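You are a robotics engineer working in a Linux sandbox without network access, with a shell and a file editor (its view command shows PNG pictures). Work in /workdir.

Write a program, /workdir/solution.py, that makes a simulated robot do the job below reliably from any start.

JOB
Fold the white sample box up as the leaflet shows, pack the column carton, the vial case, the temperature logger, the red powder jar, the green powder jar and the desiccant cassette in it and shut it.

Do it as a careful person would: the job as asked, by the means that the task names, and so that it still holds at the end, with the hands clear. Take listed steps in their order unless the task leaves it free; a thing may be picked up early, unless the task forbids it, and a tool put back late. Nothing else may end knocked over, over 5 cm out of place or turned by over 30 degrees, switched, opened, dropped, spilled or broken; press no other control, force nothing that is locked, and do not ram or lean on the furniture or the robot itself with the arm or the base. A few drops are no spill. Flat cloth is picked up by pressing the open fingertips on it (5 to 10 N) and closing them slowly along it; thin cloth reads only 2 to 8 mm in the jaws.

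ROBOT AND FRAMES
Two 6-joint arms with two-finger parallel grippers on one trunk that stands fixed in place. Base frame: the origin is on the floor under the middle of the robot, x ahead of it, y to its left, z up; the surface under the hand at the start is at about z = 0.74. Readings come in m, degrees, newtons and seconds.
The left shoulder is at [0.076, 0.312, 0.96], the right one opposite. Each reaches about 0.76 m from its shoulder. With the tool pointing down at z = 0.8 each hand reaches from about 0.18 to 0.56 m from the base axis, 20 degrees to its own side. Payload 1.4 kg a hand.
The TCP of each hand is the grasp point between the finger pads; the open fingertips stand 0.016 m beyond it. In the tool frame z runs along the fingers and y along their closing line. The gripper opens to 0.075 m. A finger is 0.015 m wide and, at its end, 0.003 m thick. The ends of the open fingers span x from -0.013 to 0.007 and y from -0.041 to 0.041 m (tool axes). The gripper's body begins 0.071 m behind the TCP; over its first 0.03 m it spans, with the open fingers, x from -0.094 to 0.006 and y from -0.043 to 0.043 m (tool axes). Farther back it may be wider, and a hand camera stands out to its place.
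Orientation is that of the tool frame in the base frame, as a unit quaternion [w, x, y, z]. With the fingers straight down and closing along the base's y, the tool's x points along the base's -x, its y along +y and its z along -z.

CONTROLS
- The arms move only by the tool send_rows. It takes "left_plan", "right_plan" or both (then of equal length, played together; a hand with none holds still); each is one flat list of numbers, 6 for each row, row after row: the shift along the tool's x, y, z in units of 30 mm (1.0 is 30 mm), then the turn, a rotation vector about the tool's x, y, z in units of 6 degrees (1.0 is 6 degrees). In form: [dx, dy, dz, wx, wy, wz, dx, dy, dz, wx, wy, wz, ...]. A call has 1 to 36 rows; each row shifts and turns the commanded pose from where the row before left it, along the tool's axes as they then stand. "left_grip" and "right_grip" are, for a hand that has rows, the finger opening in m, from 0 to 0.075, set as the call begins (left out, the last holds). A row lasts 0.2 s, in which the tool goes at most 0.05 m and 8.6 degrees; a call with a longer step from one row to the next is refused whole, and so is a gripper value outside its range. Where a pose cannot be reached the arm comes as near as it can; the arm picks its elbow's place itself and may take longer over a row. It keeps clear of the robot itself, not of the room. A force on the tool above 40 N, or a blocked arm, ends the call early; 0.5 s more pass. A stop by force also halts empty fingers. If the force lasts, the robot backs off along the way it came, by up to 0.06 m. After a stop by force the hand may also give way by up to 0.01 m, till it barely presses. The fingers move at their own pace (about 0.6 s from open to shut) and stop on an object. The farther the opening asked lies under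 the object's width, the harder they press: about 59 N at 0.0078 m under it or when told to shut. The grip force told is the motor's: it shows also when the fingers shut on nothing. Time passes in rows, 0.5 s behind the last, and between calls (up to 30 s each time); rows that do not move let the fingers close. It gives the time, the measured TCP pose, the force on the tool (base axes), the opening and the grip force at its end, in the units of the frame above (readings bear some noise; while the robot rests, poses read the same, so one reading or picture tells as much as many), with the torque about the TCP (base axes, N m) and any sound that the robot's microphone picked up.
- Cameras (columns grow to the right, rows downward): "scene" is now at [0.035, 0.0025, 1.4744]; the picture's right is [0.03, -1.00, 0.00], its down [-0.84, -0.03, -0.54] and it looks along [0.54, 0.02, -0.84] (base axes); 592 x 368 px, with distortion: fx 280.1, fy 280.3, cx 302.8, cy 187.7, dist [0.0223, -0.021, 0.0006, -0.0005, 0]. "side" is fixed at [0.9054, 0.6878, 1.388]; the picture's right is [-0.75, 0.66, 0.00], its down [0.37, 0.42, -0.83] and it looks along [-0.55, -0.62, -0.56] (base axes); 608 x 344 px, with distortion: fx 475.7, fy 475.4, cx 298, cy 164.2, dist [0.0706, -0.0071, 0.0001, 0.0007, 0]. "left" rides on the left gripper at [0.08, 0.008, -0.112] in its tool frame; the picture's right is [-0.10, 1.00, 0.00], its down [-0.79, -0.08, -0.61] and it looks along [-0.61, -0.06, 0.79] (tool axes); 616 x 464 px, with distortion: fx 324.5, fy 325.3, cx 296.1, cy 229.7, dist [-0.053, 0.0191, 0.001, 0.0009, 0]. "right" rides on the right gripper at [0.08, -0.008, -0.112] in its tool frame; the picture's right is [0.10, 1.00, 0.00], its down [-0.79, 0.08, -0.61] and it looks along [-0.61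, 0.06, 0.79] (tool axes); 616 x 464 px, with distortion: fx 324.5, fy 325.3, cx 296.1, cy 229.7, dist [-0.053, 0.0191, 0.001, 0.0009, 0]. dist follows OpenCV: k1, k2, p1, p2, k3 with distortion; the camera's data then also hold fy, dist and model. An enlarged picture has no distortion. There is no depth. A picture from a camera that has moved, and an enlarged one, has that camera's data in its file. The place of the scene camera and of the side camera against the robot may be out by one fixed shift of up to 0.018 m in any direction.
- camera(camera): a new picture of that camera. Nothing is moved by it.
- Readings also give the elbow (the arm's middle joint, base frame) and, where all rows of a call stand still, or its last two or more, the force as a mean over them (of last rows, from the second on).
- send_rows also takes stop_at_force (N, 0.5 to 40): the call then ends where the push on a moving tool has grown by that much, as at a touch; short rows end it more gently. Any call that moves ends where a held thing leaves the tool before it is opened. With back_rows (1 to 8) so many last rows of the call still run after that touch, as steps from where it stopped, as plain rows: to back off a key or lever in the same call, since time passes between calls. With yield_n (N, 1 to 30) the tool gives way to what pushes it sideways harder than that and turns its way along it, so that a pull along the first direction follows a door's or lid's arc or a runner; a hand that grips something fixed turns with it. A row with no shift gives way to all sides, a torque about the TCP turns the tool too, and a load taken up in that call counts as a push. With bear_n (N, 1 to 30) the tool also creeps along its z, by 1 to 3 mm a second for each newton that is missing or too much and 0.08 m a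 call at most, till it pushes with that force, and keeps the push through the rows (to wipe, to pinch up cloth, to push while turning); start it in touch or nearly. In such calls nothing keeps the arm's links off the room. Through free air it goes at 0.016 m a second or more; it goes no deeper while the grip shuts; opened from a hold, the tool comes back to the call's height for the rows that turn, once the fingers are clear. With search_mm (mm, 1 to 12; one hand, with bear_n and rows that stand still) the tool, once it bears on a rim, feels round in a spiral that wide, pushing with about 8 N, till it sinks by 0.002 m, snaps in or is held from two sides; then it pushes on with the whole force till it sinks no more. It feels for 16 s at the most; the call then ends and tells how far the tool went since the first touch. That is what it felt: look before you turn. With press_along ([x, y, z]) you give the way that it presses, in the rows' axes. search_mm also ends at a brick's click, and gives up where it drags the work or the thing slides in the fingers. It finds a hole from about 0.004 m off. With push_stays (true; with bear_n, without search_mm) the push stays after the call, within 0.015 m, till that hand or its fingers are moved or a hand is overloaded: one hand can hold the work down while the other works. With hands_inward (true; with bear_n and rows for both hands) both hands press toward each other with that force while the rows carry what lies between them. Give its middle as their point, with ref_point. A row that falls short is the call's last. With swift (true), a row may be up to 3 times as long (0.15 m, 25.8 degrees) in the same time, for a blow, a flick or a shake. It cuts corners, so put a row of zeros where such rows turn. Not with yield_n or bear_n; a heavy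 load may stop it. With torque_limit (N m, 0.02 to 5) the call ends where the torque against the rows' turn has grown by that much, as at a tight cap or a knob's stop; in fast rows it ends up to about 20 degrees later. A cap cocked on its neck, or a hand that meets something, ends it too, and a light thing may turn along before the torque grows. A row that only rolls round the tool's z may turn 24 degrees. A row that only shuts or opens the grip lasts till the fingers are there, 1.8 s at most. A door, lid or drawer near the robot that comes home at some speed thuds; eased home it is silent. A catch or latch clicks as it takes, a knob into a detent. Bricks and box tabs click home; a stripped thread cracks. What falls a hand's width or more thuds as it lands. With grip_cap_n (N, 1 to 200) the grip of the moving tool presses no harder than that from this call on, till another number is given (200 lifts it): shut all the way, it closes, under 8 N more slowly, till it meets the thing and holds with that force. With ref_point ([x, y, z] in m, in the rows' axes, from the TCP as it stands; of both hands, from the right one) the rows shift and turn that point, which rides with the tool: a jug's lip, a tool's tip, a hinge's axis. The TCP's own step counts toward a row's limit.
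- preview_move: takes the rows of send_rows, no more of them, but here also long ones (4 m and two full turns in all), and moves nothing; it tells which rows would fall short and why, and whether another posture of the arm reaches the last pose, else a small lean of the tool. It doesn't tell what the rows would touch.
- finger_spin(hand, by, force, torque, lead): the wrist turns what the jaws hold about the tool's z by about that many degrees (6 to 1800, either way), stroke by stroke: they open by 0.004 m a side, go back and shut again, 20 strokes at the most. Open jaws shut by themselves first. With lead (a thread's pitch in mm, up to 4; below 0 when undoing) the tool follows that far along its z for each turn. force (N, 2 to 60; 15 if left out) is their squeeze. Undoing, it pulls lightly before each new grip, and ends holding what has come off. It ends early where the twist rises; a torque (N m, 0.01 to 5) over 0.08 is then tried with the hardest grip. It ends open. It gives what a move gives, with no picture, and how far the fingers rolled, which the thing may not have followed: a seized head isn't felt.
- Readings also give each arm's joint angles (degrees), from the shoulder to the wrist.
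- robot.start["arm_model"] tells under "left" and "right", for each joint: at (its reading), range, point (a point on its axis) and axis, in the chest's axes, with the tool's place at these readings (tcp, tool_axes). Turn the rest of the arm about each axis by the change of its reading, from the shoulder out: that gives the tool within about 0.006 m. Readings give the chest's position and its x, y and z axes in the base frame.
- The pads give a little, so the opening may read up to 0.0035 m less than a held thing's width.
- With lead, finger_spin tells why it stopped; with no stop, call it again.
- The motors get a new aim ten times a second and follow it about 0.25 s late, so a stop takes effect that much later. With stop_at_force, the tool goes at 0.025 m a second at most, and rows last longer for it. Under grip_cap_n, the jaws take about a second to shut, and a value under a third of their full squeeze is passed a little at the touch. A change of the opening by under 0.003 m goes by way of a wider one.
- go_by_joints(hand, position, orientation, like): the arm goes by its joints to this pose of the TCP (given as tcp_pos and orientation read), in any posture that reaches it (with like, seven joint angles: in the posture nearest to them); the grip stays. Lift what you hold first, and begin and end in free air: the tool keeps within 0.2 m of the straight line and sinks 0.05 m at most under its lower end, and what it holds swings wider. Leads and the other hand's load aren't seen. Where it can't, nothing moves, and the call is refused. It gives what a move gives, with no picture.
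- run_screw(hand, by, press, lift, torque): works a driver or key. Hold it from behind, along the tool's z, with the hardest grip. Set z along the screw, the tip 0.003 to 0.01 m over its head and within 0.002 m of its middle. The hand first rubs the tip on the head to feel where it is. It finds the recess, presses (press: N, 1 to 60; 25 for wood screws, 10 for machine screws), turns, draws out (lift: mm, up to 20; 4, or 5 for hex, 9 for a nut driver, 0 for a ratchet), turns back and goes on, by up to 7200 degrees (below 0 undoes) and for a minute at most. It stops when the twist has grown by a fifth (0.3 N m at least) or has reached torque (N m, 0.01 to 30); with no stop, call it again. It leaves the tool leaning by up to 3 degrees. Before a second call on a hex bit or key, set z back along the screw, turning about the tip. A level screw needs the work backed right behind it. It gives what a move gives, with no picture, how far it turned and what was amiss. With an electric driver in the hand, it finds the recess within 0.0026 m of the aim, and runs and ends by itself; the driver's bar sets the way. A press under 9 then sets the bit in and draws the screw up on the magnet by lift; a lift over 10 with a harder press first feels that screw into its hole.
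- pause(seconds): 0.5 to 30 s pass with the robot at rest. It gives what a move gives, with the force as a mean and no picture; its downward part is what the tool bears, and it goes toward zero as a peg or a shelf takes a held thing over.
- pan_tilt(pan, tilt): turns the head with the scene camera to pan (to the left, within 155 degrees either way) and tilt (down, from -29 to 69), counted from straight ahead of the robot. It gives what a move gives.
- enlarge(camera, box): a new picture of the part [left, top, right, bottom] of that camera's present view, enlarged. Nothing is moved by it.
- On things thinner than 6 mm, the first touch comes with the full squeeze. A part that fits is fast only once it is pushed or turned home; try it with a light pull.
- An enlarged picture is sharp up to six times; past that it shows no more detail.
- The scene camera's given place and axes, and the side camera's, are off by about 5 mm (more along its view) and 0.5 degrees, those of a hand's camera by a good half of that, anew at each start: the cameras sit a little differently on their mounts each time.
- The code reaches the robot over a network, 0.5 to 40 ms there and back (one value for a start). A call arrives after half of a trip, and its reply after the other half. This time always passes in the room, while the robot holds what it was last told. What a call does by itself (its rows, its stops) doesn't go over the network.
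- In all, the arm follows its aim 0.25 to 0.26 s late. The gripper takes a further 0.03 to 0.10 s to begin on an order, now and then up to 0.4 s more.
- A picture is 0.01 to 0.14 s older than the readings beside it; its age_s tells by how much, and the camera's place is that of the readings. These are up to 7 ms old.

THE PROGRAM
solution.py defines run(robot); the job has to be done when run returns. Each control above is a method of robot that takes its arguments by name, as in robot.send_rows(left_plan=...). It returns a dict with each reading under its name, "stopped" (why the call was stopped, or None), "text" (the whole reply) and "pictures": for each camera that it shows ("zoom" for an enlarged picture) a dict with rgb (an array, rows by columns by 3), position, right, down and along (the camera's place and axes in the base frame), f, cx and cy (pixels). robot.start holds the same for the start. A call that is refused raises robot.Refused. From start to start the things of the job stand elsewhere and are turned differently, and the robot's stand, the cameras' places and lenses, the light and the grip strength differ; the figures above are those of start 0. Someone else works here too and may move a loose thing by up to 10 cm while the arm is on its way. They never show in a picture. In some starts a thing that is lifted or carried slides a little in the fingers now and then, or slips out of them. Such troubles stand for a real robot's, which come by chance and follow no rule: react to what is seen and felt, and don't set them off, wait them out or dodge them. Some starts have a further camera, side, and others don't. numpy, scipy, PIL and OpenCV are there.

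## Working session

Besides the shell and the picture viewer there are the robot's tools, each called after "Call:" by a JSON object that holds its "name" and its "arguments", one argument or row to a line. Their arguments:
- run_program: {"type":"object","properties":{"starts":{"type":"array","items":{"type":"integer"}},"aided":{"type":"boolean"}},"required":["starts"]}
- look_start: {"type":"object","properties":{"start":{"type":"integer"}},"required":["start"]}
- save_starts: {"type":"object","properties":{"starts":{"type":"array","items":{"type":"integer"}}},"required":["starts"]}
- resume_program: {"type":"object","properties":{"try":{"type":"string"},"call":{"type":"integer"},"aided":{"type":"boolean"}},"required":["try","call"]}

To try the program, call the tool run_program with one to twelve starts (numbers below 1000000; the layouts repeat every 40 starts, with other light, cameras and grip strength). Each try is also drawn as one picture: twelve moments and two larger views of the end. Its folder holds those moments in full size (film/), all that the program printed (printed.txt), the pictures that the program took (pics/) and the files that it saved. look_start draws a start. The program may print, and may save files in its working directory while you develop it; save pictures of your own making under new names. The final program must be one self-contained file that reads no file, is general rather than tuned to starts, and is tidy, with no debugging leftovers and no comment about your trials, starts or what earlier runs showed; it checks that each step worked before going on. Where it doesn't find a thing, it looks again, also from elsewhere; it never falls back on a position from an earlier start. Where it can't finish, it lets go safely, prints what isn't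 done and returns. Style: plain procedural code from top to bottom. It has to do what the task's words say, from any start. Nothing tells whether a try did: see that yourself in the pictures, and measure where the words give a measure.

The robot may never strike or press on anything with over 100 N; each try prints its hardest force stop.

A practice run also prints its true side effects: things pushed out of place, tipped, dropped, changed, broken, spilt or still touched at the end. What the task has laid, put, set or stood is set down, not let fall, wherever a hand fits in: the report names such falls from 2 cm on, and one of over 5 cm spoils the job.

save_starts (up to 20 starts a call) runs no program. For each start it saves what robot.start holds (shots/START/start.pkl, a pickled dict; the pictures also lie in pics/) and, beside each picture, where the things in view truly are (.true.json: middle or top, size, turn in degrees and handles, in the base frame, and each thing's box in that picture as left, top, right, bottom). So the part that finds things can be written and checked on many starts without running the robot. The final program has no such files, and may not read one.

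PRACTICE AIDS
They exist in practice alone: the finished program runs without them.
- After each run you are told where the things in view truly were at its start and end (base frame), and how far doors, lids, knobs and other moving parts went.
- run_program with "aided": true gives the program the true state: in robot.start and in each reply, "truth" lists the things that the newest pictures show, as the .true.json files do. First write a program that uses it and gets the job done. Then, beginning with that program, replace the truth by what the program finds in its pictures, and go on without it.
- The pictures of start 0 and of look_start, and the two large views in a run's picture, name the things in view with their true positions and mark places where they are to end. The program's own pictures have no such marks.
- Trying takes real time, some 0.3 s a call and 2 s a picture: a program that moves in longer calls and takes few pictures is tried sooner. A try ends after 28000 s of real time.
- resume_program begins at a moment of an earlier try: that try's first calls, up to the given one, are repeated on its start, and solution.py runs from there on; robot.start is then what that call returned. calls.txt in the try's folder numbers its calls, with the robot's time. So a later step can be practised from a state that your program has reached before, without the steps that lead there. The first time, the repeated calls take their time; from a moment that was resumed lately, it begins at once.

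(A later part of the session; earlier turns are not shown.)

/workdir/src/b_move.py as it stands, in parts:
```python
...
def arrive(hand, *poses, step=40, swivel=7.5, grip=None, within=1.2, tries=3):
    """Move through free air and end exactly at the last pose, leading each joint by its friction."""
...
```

```bash
cd /workdir
head -2 runs/082_start15/log.txt; sed -n '5,20p' runs/082_start12/log.txt | cut -c1-140; for s in 15 4 7 0 2 11; do grep -B2 -A1 "STOP" runs/082_start$s/log.txt | head -14 | grep -v "^--$" | cut -c1-64 | sed 's/  */ /g; s/(right hand): the//' | tr '\n' ';'; echo; done
```

```text
calibrated [ 473.9 -274.8   16.7] [ 470. -282.   17.] 13 [2, 7]
scene [-8.2 -5.7  4.7 -0.6  0.7  0. ] edge 300.0
  #22 TEXT ['the right forearm leant on something, up to 16 N']
  #22 STOP row 20 (right hand): the arm was blocked; the commanded pos of 21
  #24 TEXT ['the right forearm leant on something, up to 15 N']
  #24 STOP row 3 (right hand): the arm was blocked; the commanded pose of 4
calibrated [387.9 -57.  -33.1] [387. -58. -33.] 13 [6, 7]
scene [-9.7 -0.   6.8 -0.3  0.1  0. ] edge 200.0
CHECKPOINT s1_40 t 59.9
   real 137 cpu 12
-- near wall side 1 a0 room 19 P25
     firm d16 o66 r-2 f28 nS=0 b2
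     roll d17 o64 r15 f28 nS=24 b2
     roll d13 o13 r31 f23 nS=18 b1
  #52 TEXT ['the right forearm leant on something, up to 21 N']
  #52 STOP row 18 (right hand): the arm was blocked; the commanded pos of 18
  #54 TEXT ['the right forearm leant on something, up to 19 N']
  #54 STOP row 4 (right hand): the arm was blocked; the commanded pose of 4
 draw d1 o30 r32 f28 nS=66 b-5; draw d0 o26 r32 f28 nS=71 b-5; #71 STOP row 7  force on the tool passed its ; stop d24 o12 r25 f1 nS=102 b-16; flat 112 d51 o52 r28 f18 nS=113 b6; flat 149 d44 o31 r30 f18 nS=136 b1; #149 STOP row 2  force on the tool passed its; stop d28 o21 r32 f2 nS=103 b-12;-- far wall side 1 a0 room 12 P25; firm d15 o59 r-3 f26 fS=0 b-6; #169 STOP row 11  force on the tool passed it; stop d11 o65 r17 f5 fS=6 b-7;
 firm d7 o56 r-2 f25 nS=-0 b-1; roll d5 o55 r17 f28 nS=22 b-1; #54 STOP row 7  force on the tool passed its ; stop d-1 o49 r35 f0 nS=15 b-3; roll d15 o56 r16 f23 nS=49 b-1; roll d12 o50 r31 f23 nS=69 b-2; #87 STOP row 2  force on the tool passed its ; stop d10 o41 r31 f1 nS=56 b-11; look #380 t921 () [ 384. -204. -17.] 0.31 ; roll d19 o56 r20 f23 F=56 b0; #387 STOP row 1  force on the tool passed its; stop d11 o49 r21 f2 F=44 b-10;
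 draw d4 o35 r32 f24 nS=63 b-11; draw d3 o30 r32 f26 nS=68 b-11; #69 STOP row 6  held thing left the tool; the; stop d14 o11 r28 f1 nS=104 b-12;-- far wall side 1 a16 room 12 P25; roll d24 o64 r15 f23 fS=44 b0; #182 STOP row 12  force on the tool passed it; stop d13 o47 r32 f1 fS=27 b-15; flat 141 d64 o44 r28 f19 fS=136 b1; flat 153 d59 o39 r25 f19 fS=139 b-2; #231 STOP row 6  force on the tool passed its; stop d38 o31 r24 f2 fS=103 b-13;
 flat 149 d33 o25 r29 f19 nS=138 b0; flat 161 d24 o17 r27 f24 nS=139 b-3; #144 STOP row 4  held thing left the tool; th; stop d12 o9 r23 f2 nS=103 b-9;-- far wall side 1 a0 room 7 P25; firm d18 o58 r-3 f25 fS=0 b-3; #155 STOP row 8  force on the tool passed its; stop d12 o57 r15 f3 fS=4 b-8;
 look #53 t107 nS=14 () [ 360. -229. -17.] 0.48 ;-- near wall side 1 a14 room 10 P25; #58 STOP row 1  force on the tool passed its ; stop d19 o72 r-1 f0 nS=14 b1; draw d16 o38 r32 f22 fS=58 b-14; draw d16 o37 r32 f26 fS=58 b-14; #145 STOP row 2  force on the tool passed its; stop d16 o45 r33 f2 fS=32 b-13; roll d27 o62 r15 f24 I=42 b1; roll d26 o53 r31 f24 I=69 b1; #280 STOP row 1  force on the tool passed its; stop d19 o47 r32 f1 I=32 b-9;
-- far wall side -1 a20 room 17 P25; roll d27 o63 r15 f23 fS=47 b1; #158 STOP row 10  force on the tool passed it; stop d15 o50 r32 f1 fS=33 b-8; look #228 t508 () [ 372. -168. 0.] 0.19 ERR [-2.5 1. 1.; look #229 t508 () [ 372. -168. 0.] 0.21 ; #232 STOP row 1  force on the tool passed its; look #236 t529 nBE=-2 (nBE=-32) [ 393. -162. -3.] 0.25 ;
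```

```bash
cd /workdir; ls; wc -l src/*.py
```

```text
__pycache__
a10.py
a11.py
a2.py
a3.py
a4.py
a5.py
a6.py
a7.py
a8.py
a9.py
brief.py
cr.py
dev.py
e1.py
e10.py
e11.py
e12.py
e13.py
e14.py
e15.py
e16.py
e17.py
e18.py
e19.py
e2.py
e20.py
e21.py
e22.py
e23.py
e24.py
e25.py
e26.py
e27.py
e28.py
e29.py
e3.py
e30.py
e31.py
e32.py
e33.py
e34.py
e35.py
e36.py
e37.py
e38.py
e4.py
e40.py
e41.py
e5.py
e6.py
e7.py
e8.py
e9.py
exp_base.py
flatfit.py
g.py
go.sh
kin.py
last.sh
mk.sh
mont.py
mot.py
off.py
pics
runs
shots
solution.py
src
src_old
start0
t.py
t1.py
t2.py
t3.py
t4.py
t5.py
t6.py
t7.py
tools.py
v
  117 src/a_core.py
  314 src/b_move.py
   87 src/c_cam.py
  194 src/d_blank.py
   56 src/e_box.py
  163 src/f_look.py
   55 src/f_table.py
   90 src/g_things.py
   98 src/h_shift.py
  200 src/i_crease.py
   68 src/j_ears.py
  135 src/k_front.py
  114 src/l_pack.py
  156 src/m_lid.py
   66 src/n_run.py
 1913 total
```

```bash
cd /workdir; cat src/a_core.py src/b_move.py
```

```text
import cv2
import numpy as np
from scipy.ndimage import map_coordinates
from scipy.optimize import least_squares
from scipy.spatial.distance import cdist
from scipy.spatial.transform import Rotation

# ---------------------------------------------------------------- geometry
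# Lengths are in mm and angles in degrees. A pose is a pair (position, rotation matrix).

X, Y, Z = np.eye(3)
DOWN = np.diag([-1.0, 1.0, -1.0])
TABLE = 740.0


def vec(*values):
    return np.array(values, float)


def norm(v):
    return float(np.linalg.norm(v))


def unit(v):
    return np.asarray(v, float) / np.linalg.norm(v)


def sin(deg):
    return np.sin(np.radians(deg))


def cos(deg):
    return np.cos(np.radians(deg))


def atan2(y, x):
    return np.degrees(np.arctan2(y, x))


def turn(rotvec):
    """Rotation matrix of a rotation vector in degrees."""
    return cv2.Rodrigues(np.radians(np.asarray(rotvec, float)))[0]


def rotvec(R):
    return np.degrees(Rotation.from_matrix(R).as_rotvec())


def blend(a, b, t):
    return a[0] + (b[0] - a[0]) * t, a[1] @ turn(rotvec(a[1].T @ b[1]) * t)


# ---------------------------------------------------------------- arm model

HANDS = ('left', 'right')
MIRROR = {'left': -1, 'right': 1}
ARM_BASE = {'left': vec(60, 300, 960.1), 'right': vec(60, -300, 960.1)}
UPPER_ARM, FOREARM, FOREARM_BEND, WRIST = 264.0, 252.7, 13.75, 74.0
WRIST_TO_TCP = vec(44.5, 0, 166.4)
JOINT_RANGE = np.array([[-148, 173], [-88, 118], [2, 175], [-88, 88], [2, 178], [-118, 118]], float)
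JOINT_GIVE = vec(0, 0.04, -0.04, 0.65, 0.35, 0)       # degrees per N m, not seen by the encoders
JOINT_STIFFNESS = vec(75, 75, 75, 11, 11, 11)          # N m per radian
JOINT_LAG = vec(0.15, 0.6, 0.45, 0.2, 0.35, 0.28)     # degrees that friction keeps a joint short of its aim


def chain(hand, q):
    """The tool's pose, and a point and the axis of each joint."""
    s = MIRROR[hand]
    R1 = turn(Z * s * q[0])
    shoulder = ARM_BASE[hand] + R1 @ X * 20
    elbow = shoulder + R1 @ vec(sin(q[1]), 0, cos(q[1])) * UPPER_ARM
    slope = q[1] + q[2] - FOREARM_BEND
    knuckle = elbow + R1 @ vec(sin(slope), 0, cos(slope)) * FOREARM
    R4 = R1 @ turn(Y * (q[1] + q[2] + q[3]))
    wrist = knuckle + R4 @ Z * WRIST
    R5 = R4 @ turn(X * s * (q[4] - 90))
    R = R5 @ turn(Z * s * q[5])
    points = np.array([ARM_BASE[hand], shoulder, elbow, knuckle, wrist, wrist])
    axes = np.array([s * Z, R1 @ Y, R1 @ Y, R1 @ Y, s * R4 @ X, s * R5 @ Z])
    return (wrist + R @ WRIST_TO_TCP, R), points, axes


def forward(hand, q):
    return chain(hand, q)[0]


def joint_room(q):
    return min((q - JOINT_RANGE[:, 0]).min(), (JOINT_RANGE[:, 1] - q).min())


def inverse(hand, pose):
    """Joint angles for a pose, and the margin left to the joints' ends and to the full stretch."""
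    p, R = pose
    s = MIRROR[hand]
    w = p - R @ WRIST_TO_TCP - ARM_BASE[hand]
    swing = atan2(w[1], w[0])
    M = turn(-Z * swing) @ R
    pitch = atan2(M[0, 2], M[2, 2]) % 360
    side = -np.degrees(np.arcsin(np.clip(M[1, 2], -1, 1)))
    N = (turn(Y * pitch) @ turn(X * side)).T @ M
    out = np.hypot(w[0], w[1]) - 20 - WRIST * sin(pitch)
    up = w[2] - WRIST * cos(pitch)
    span = np.hypot(out, up)
    bend = np.degrees(np.arccos(np.clip((span ** 2 - UPPER_ARM ** 2 - FOREARM ** 2) / (2 * UPPER_ARM * FOREARM), -1, 1)))
    q2 = atan2(out, up) - atan2(FOREARM * sin(bend), UPPER_ARM + FOREARM * cos(bend))
    q3 = bend + FOREARM_BEND
    q = vec(s * swing, q2, q3, pitch - q2 - q3, 90 + s * side, s * atan2(N[1, 0], N[0, 0]))
    return q, min(joint_room(q), UPPER_ARM + FOREARM - span)


def sag(hand, q):
    """How far the arm's own weight bends each joint beyond its reading."""
    (p, R), points, axes = chain(hand, q)
    masses = vec(0, 1.25, 0.85, 0.46, 0.35, 0.75)
    middles = np.vstack([(points[:4] + points[1:5]) / 2, points[4], points[4] + R @ vec(5, 0, 80)])
    levers = np.triu(np.ones((6, 6))) * masses @ middles - np.cumsum(masses[::-1])[::-1, None] * points
    return JOINT_GIVE * 0.00981 * (levers[:, 0] * axes[:, 1] - levers[:, 1] * axes[:, 0])


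# ---------------------------------------------------------------- moving

class Trouble(Exception):
    """A step can't be done."""


TIP = vec(0, 0, 16)
PLATE = vec(-200, -450, 835), vec(164, 450, 880)      # the robot's base plate
ALONG_LINKS = np.array([np.interp(np.arange(4), (t - 1, t, t + 1), (0, 1, 0)) for t in np.r_[0.2:1:0.2, 1:2:1 / 6, 2:3.1:0.5]])
state = {}      # what the program knows of the robot and of the box


def reading(hand):
    reply = state['reply']
    w, x, y, z = reply[hand + '_orientation']
    return np.array(reply[hand + '_tcp_pos']) * 1000, Rotation.from_quat([x, y, z, w]).as_matrix()


def to_true(hand, pose):
    q = inverse(hand, pose)[0]
    p, R = forward(hand, q + state['offsets'][hand] + sag(hand, q))
    return p + state['base_error'][hand], R


def to_read(hand, pose):
    q = inverse(hand, (pose[0] - state['base_error'][hand], pose[1]))[0] - state['offsets'][hand]
    return forward(hand, q - sag(hand, q))


def effort(hand):
    """The torque that each joint exerts beyond its friction."""
    lag = inverse(hand, state['command'][hand])[0] - inverse(hand, reading(hand))[0]
    return np.radians(lag - np.clip(lag, -JOINT_LAG, JOINT_LAG)) * JOINT_STIFFNESS


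def where(hand):
    """Where the tool truly is."""
    return to_true(hand, forward(hand, inverse(hand, reading(hand))[0] - JOINT_GIVE * effort(hand)))


def aim(hand):
    """Where the tool has been told to be."""
    return to_true(hand, state['command'][hand])


def opening(hand):
    return state['reply'][hand + '_opening'] * 1000


def force(hand):
    return np.array(state['reply'][hand + '_ft_force'])


def reachable(hand, poses, margin=3):
    return all(min(inverse(hand, pose)[1], inverse(hand, to_read(hand, pose))[1]) > margin for pose in poses)


def arm_spheres(hand, pose, width):
    """Spheres (x, y, z, radius) that cover a hand and its arm."""
    (p, R), joints, axes = chain(hand, inverse(hand, pose)[0])
    wide = max(width / 2 + 26, 46) - 25
    own = [(x, s * y, z, r) for s in (-1, 1) for x, y, z, r in ((-3, width / 2 + 2, 6, 12), (-20, width / 2 + 3, -35, 26), (-69, wide, -82, 27), (-18, wide, -82, 27))]
    own = np.array(own + [(-44.5, 0, -130, 45), (78, 0, -115, 24)])
    own[:, :3] = p + own[:, :3] @ R.T
    links = np.full((len(ALONG_LINKS) + 1, 4), 42.0)
    links[:-1, :3] = ALONG_LINKS @ joints[1:5]
    links[-1, :3] = joints[4] - axes[4] * MIRROR[hand] * 55
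    return np.vstack([own, links])


def clearance(hand, pose, width, theirs):
    """The gap between an arm and the plate or the spheres of the other arm."""
    own = arm_spheres(hand, pose, width)
    arms = cdist(own[:, :3], theirs[:, :3]) - own[:, 3:] - theirs[:, 3]
    plate = np.linalg.norm(own[:, :3] - own[:, :3].clip(*PLATE), axis=1) - own[:, 3]
    return min(arms.min(), plate.min())


def least(margins):
    """The least of some margins, or the first one that is well below zero."""
    lowest = np.inf
    for margin in margins:
        lowest = min(lowest, margin)
        if lowest < -15:
            break
    return lowest


def room(hand, poses, width=75, other=None):
    """The least margin along some poses: to the joints' ends, to the full stretch and to the robot itself."""
    name = HANDS[1 - HANDS.index(hand)]
    theirs = arm_spheres(name, reading(name) if other is None else other, opening(name))

    def margin(pose):
        q, free = inverse(hand, (pose[0] - state['base_error'][hand], pose[1]))
        return free if free < -15 else min(free, joint_room(q - state['offsets'][hand]), clearance(hand, pose, width, theirs))

    return least(margin(pose) for pose in poses)


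def first_fit(options, margin, enough=15):
    """The first option whose margin is enough, or else the one with the most."""
    best = None
    for option in options:
        value = margin(option)
        if best is None or value > best[0]:
            best = value, option
        if value >= enough:
            break
    return best[1]


def send(plans, grips=None, batch=36, **options):
    """Play lists of poses (as the motors read them), one list for each hand. False if the move was cut short."""
    count = max(len(plan) for plan in plans.values())
    for first in range(0, count, batch):
        args = {hand + '_grip': float(np.clip(width, 0, 75)) / 1000 for hand, width in (grips or {}).items() if width is not None}
        for hand, plan in plans.items():
            rows = []
            for i in range(first, min(first + batch, count)):
                (p0, R0), (p1, R1) = state['command'][hand], plan[min(i, len(plan) - 1)]
                rows += list(R0.T @ (p1 - p0) / 30) + list(rotvec(R0.T @ R1) / 6)
                state['command'][hand] = p1, R1
            args[hand + '_plan'] = [float(value) for value in rows]
        reply = state['reply'] = state['robot'].send_rows(**args, **options)
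        state['clicks'] += reply['text'].count('click')
        if reply['stopped'] or 'out of reach' in reply['text']:
            for hand in plans:
                state['command'][hand] = reading(hand)
                state['push'][hand] = np.zeros(6)
                state['lost'][hand] = True
            return False
    return True


def plan(hand, poses, step=40, swivel=7.5, start=None):
    """Cut a way through true poses into rows of at most `step` mm and `swivel` degrees."""
    rows, last = [], start or aim(hand)
    for pose in poses:
        count = max(1, int(np.ceil(max(norm(pose[0] - last[0]) / step, norm(rotvec(last[1].T @ pose[1])) / swivel) - 1e-6)))
        rows += [to_read(hand, blend(last, pose, (i + 1) / count)) for i in range(count)]
        last = pose
    return rows


def move(hand, *poses, step=40, swivel=7.5, grip=None, rest=0, **options):
    rows = plan(hand, poses, step, swivel)
    return send({hand: rows + rows[-1:] * rest}, {hand: grip}, **options)


def shift(hand, by, **options):
    p, R = aim(hand)
    return move(hand, (p + by, R), **options)


def set_grip(hand, width, rows=3, **options):
    return send({hand: [state['command'][hand]] * rows}, {hand: width}, **options)


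def regain(hand):
    """After a move that was cut short, give the arm an absolute aim again."""
    if state['lost'][hand]:
        reply = state['reply']
        state['command'][hand] = reading(hand)
        try:
            state['reply'] = state['robot'].go_by_joints(hand=hand, position=reply[hand + '_tcp_pos'],
                                                         orientation=reply[hand + '_orientation'], like=reply[hand + '_joint angles'])
            state['lost'][hand] = False
        except state['robot'].Refused:
            pass


def by_joints(hand, pose, start=None, count=4):
    """Poses on the way to a pose, evenly spaced in the joints."""
    q0, q1 = inverse(hand, start or aim(hand))[0], inverse(hand, pose)[0]
    return [forward(hand, q0 + (q1 - q0) * i / count) for i in range(1, count)] + [pose]


def way_to(hand, pose):
    """Poses that lead to a pose, with a detour if the straight way comes near the robot itself."""
    start = aim(hand)
    middle, R = by_joints(hand, pose, count=2)[0]
    aside = -Y * MIRROR[hand]
    detours = [(middle + way * far, R) for far in (50, 100, 150) for way in (X, aside, unit(X + aside), Z, unit(X + Z))]
    ways = [by_joints(hand, pose, count=8)] + [by_joints(hand, via, count=5) + by_joints(hand, pose, via, 5) for via in detours]
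    enough = min(room(hand, [start, pose]), 20) - 2
    way = first_fit(ways, lambda way: room(hand, way), enough)
    return way[1::2] if way is ways[0] else way


def swing(hand, pose, **options):
    """Go to a pose through free air."""
    regain(hand)
    state['push'][hand] = np.zeros(6)
    return move(hand, *way_to(hand, pose), step=46, swivel=8.2, **options)


def arrive(hand, *poses, step=40, swivel=7.5, grip=None, within=1.2, tries=3):
    """Move through free air and end exactly at the last pose, leading each joint by its friction."""
    rows = plan(hand, poses, step, swivel)
    goal = inverse(hand, rows[-1])[0]
    now = inverse(hand, reading(hand))[0]
    lead = np.zeros(6)
    for row in rows:
        q = inverse(hand, row)[0]
        lead = np.where(np.abs(q - now) > 0.15, np.sign(q - now) * JOINT_LAG, lead)
        now = np.where(np.abs(q - now) > 0.15, q, now)
    if not send({hand: rows + [forward(hand, goal + lead)] * 2}, {hand: grip}):
        return False
    for _ in range(tries):
        p, R = where(hand)
        if norm(p - poses[-1][0]) < within and norm(rotvec(R.T @ poses[-1][1])) < within / 2:
            break
        miss = goal - inverse(hand, reading(hand))[0]
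        lead = np.where(np.abs(miss) < 0.1, lead, np.where(miss * lead > 0, lead + miss * 0.8, np.sign(miss) * JOINT_LAG * 0.7))
        if not send({hand: [forward(hand, goal + lead)] * 2}):
            return False
    return True


def wrench(R, push, point=TIP, torque=(0, 0, 0)):
    """A push (N) at a point of the tool, as a force and a torque (N m) about the TCP."""
    return np.concatenate([push, np.cross(R @ point / 1000, push) + torque])


def loaded(hand, pose, load):
    """The aim that makes the soft arm, held up at this pose, exert a wrench."""
    q = inverse(hand, pose)[0]
    (p, R), points, axes = chain(hand, q)
    torque = np.sum(axes * (np.cross((p - points) / 1000, load[:3]) + load[3:]), 1)
    return forward(hand, q + np.degrees(torque / JOINT_STIFFNESS) + JOINT_GIVE * torque)


def glide_rows(hand, poses, pushes=None, step=4, swivel=4):
    """Rows that follow poses closely and push on the way as given; each joint is led by its friction."""
    pushes = np.atleast_2d(np.zeros(3) if pushes is None else np.asarray(pushes, float))
    pushes = [push if len(push) == 6 else wrench(pose[1], push) for pose, push in zip(poses, np.broadcast_to(pushes, (len(poses), pushes.shape[1])))]
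    last, before, rows = where(hand), state['push'][hand], []
    lead = np.clip(inverse(hand, state['command'][hand])[0] - inverse(hand, reading(hand))[0], -JOINT_LAG, JOINT_LAG) * (norm(before) == 0)
    q = inverse(hand, last)[0]
    for pose, push in zip(poses, pushes):
        need = max(norm(pose[0] - last[0]) / step, norm(rotvec(last[1].T @ pose[1])) / swivel, norm(push - before) / 4)
        count = max(1, int(np.ceil(need - 1e-6)))
        for i in range(1, count + 1):
            here = blend(last, pose, i / count)
            change = inverse(hand, here)[0] - q
            q = q + change
            lead = np.clip(lead + 4 * change, -JOINT_LAG, JOINT_LAG)
            bearing = loaded(hand, here, before + (push - before) * i / count)
            rows.append(forward(hand, inverse(hand, bearing)[0] + lead))
        last, before = pose, push
    state['push'][hand] = np.array(before)
    return plan(hand, rows, step=max(step, 20) + 10)


def glide(hand, poses, pushes=None, step=4, swivel=4, grip=None, rest=1, **options):
    rows = glide_rows(hand, poses, pushes, step, swivel)
    return send({hand: rows + rows[-1:] * rest}, {hand: grip}, **options)


def glide_both(poses, pushes, rest=2):
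    """Glide with both hands at once; both arguments are dicts by hand."""
    rows = {hand: glide_rows(hand, poses[hand], pushes[hand]) for hand in HANDS}
    count = max(len(own) for own in rows.values())
    return send({hand: [own[i * len(own) // count] for i in range(count)] + own[-1:] * rest for hand, own in rows.items()})


def raised(pose, by):
    return pose[0] + Z * by, pose[1]


def lift_off(hand, by=80, **options):
    pose = where(hand)
    glide(hand, [raised(pose, 2), raised(pose, by)], step=20, rest=0, **options)
    regain(hand)


def park_pose(hand):
    return vec(130, -540 * MIRROR[hand], 1000), turn(-Z * 60 * MIRROR[hand]) @ DOWN


def park(*hands):
    """Swing hands out of the scene camera's view."""
    for _ in range(2):
        hands = [hand for hand in hands if norm(where(hand)[0] - park_pose(hand)[0]) > 40]
        for hand in hands:
            regain(hand)
            state['push'][hand] = np.zeros(6)
        if not hands or send({hand: plan(hand, way_to(hand, park_pose(hand)), 46, 8.2) for hand in hands}):
            break


def withdraw(hand, by=35):
    """Turn the whole arm outward about its base."""
    q = inverse(hand, aim(hand))[0]
    return move(hand, *by_joints(hand, forward(hand, q - vec(by, 0, 0, 0, 0, 0))))


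def begin(robot):
    start = robot.start
    state.update(robot=robot, reply=start, offsets={}, base_error={}, mount={}, mount_error={}, command={}, push={}, lost={}, clicks=0)
    for hand in HANDS:
        state['command'][hand] = p, _ = reading(hand)
        state['lost'][hand] = False
        state['push'][hand] = np.zeros(6)
        state['offsets'][hand] = np.zeros(6)
        state['base_error'][hand] = np.zeros(3)
        state['mount_error'][hand] = np.zeros(6)
        R = Rotation.from_matrix(np.array(start['arm_model'][hand]['tool_axes']).T).as_matrix()
        at, axes = given_pose(start['pictures'][hand])
        state['mount'][hand] = R.T @ (at - p), R.T @ axes
    state['scene_error'] = np.zeros(6)
```

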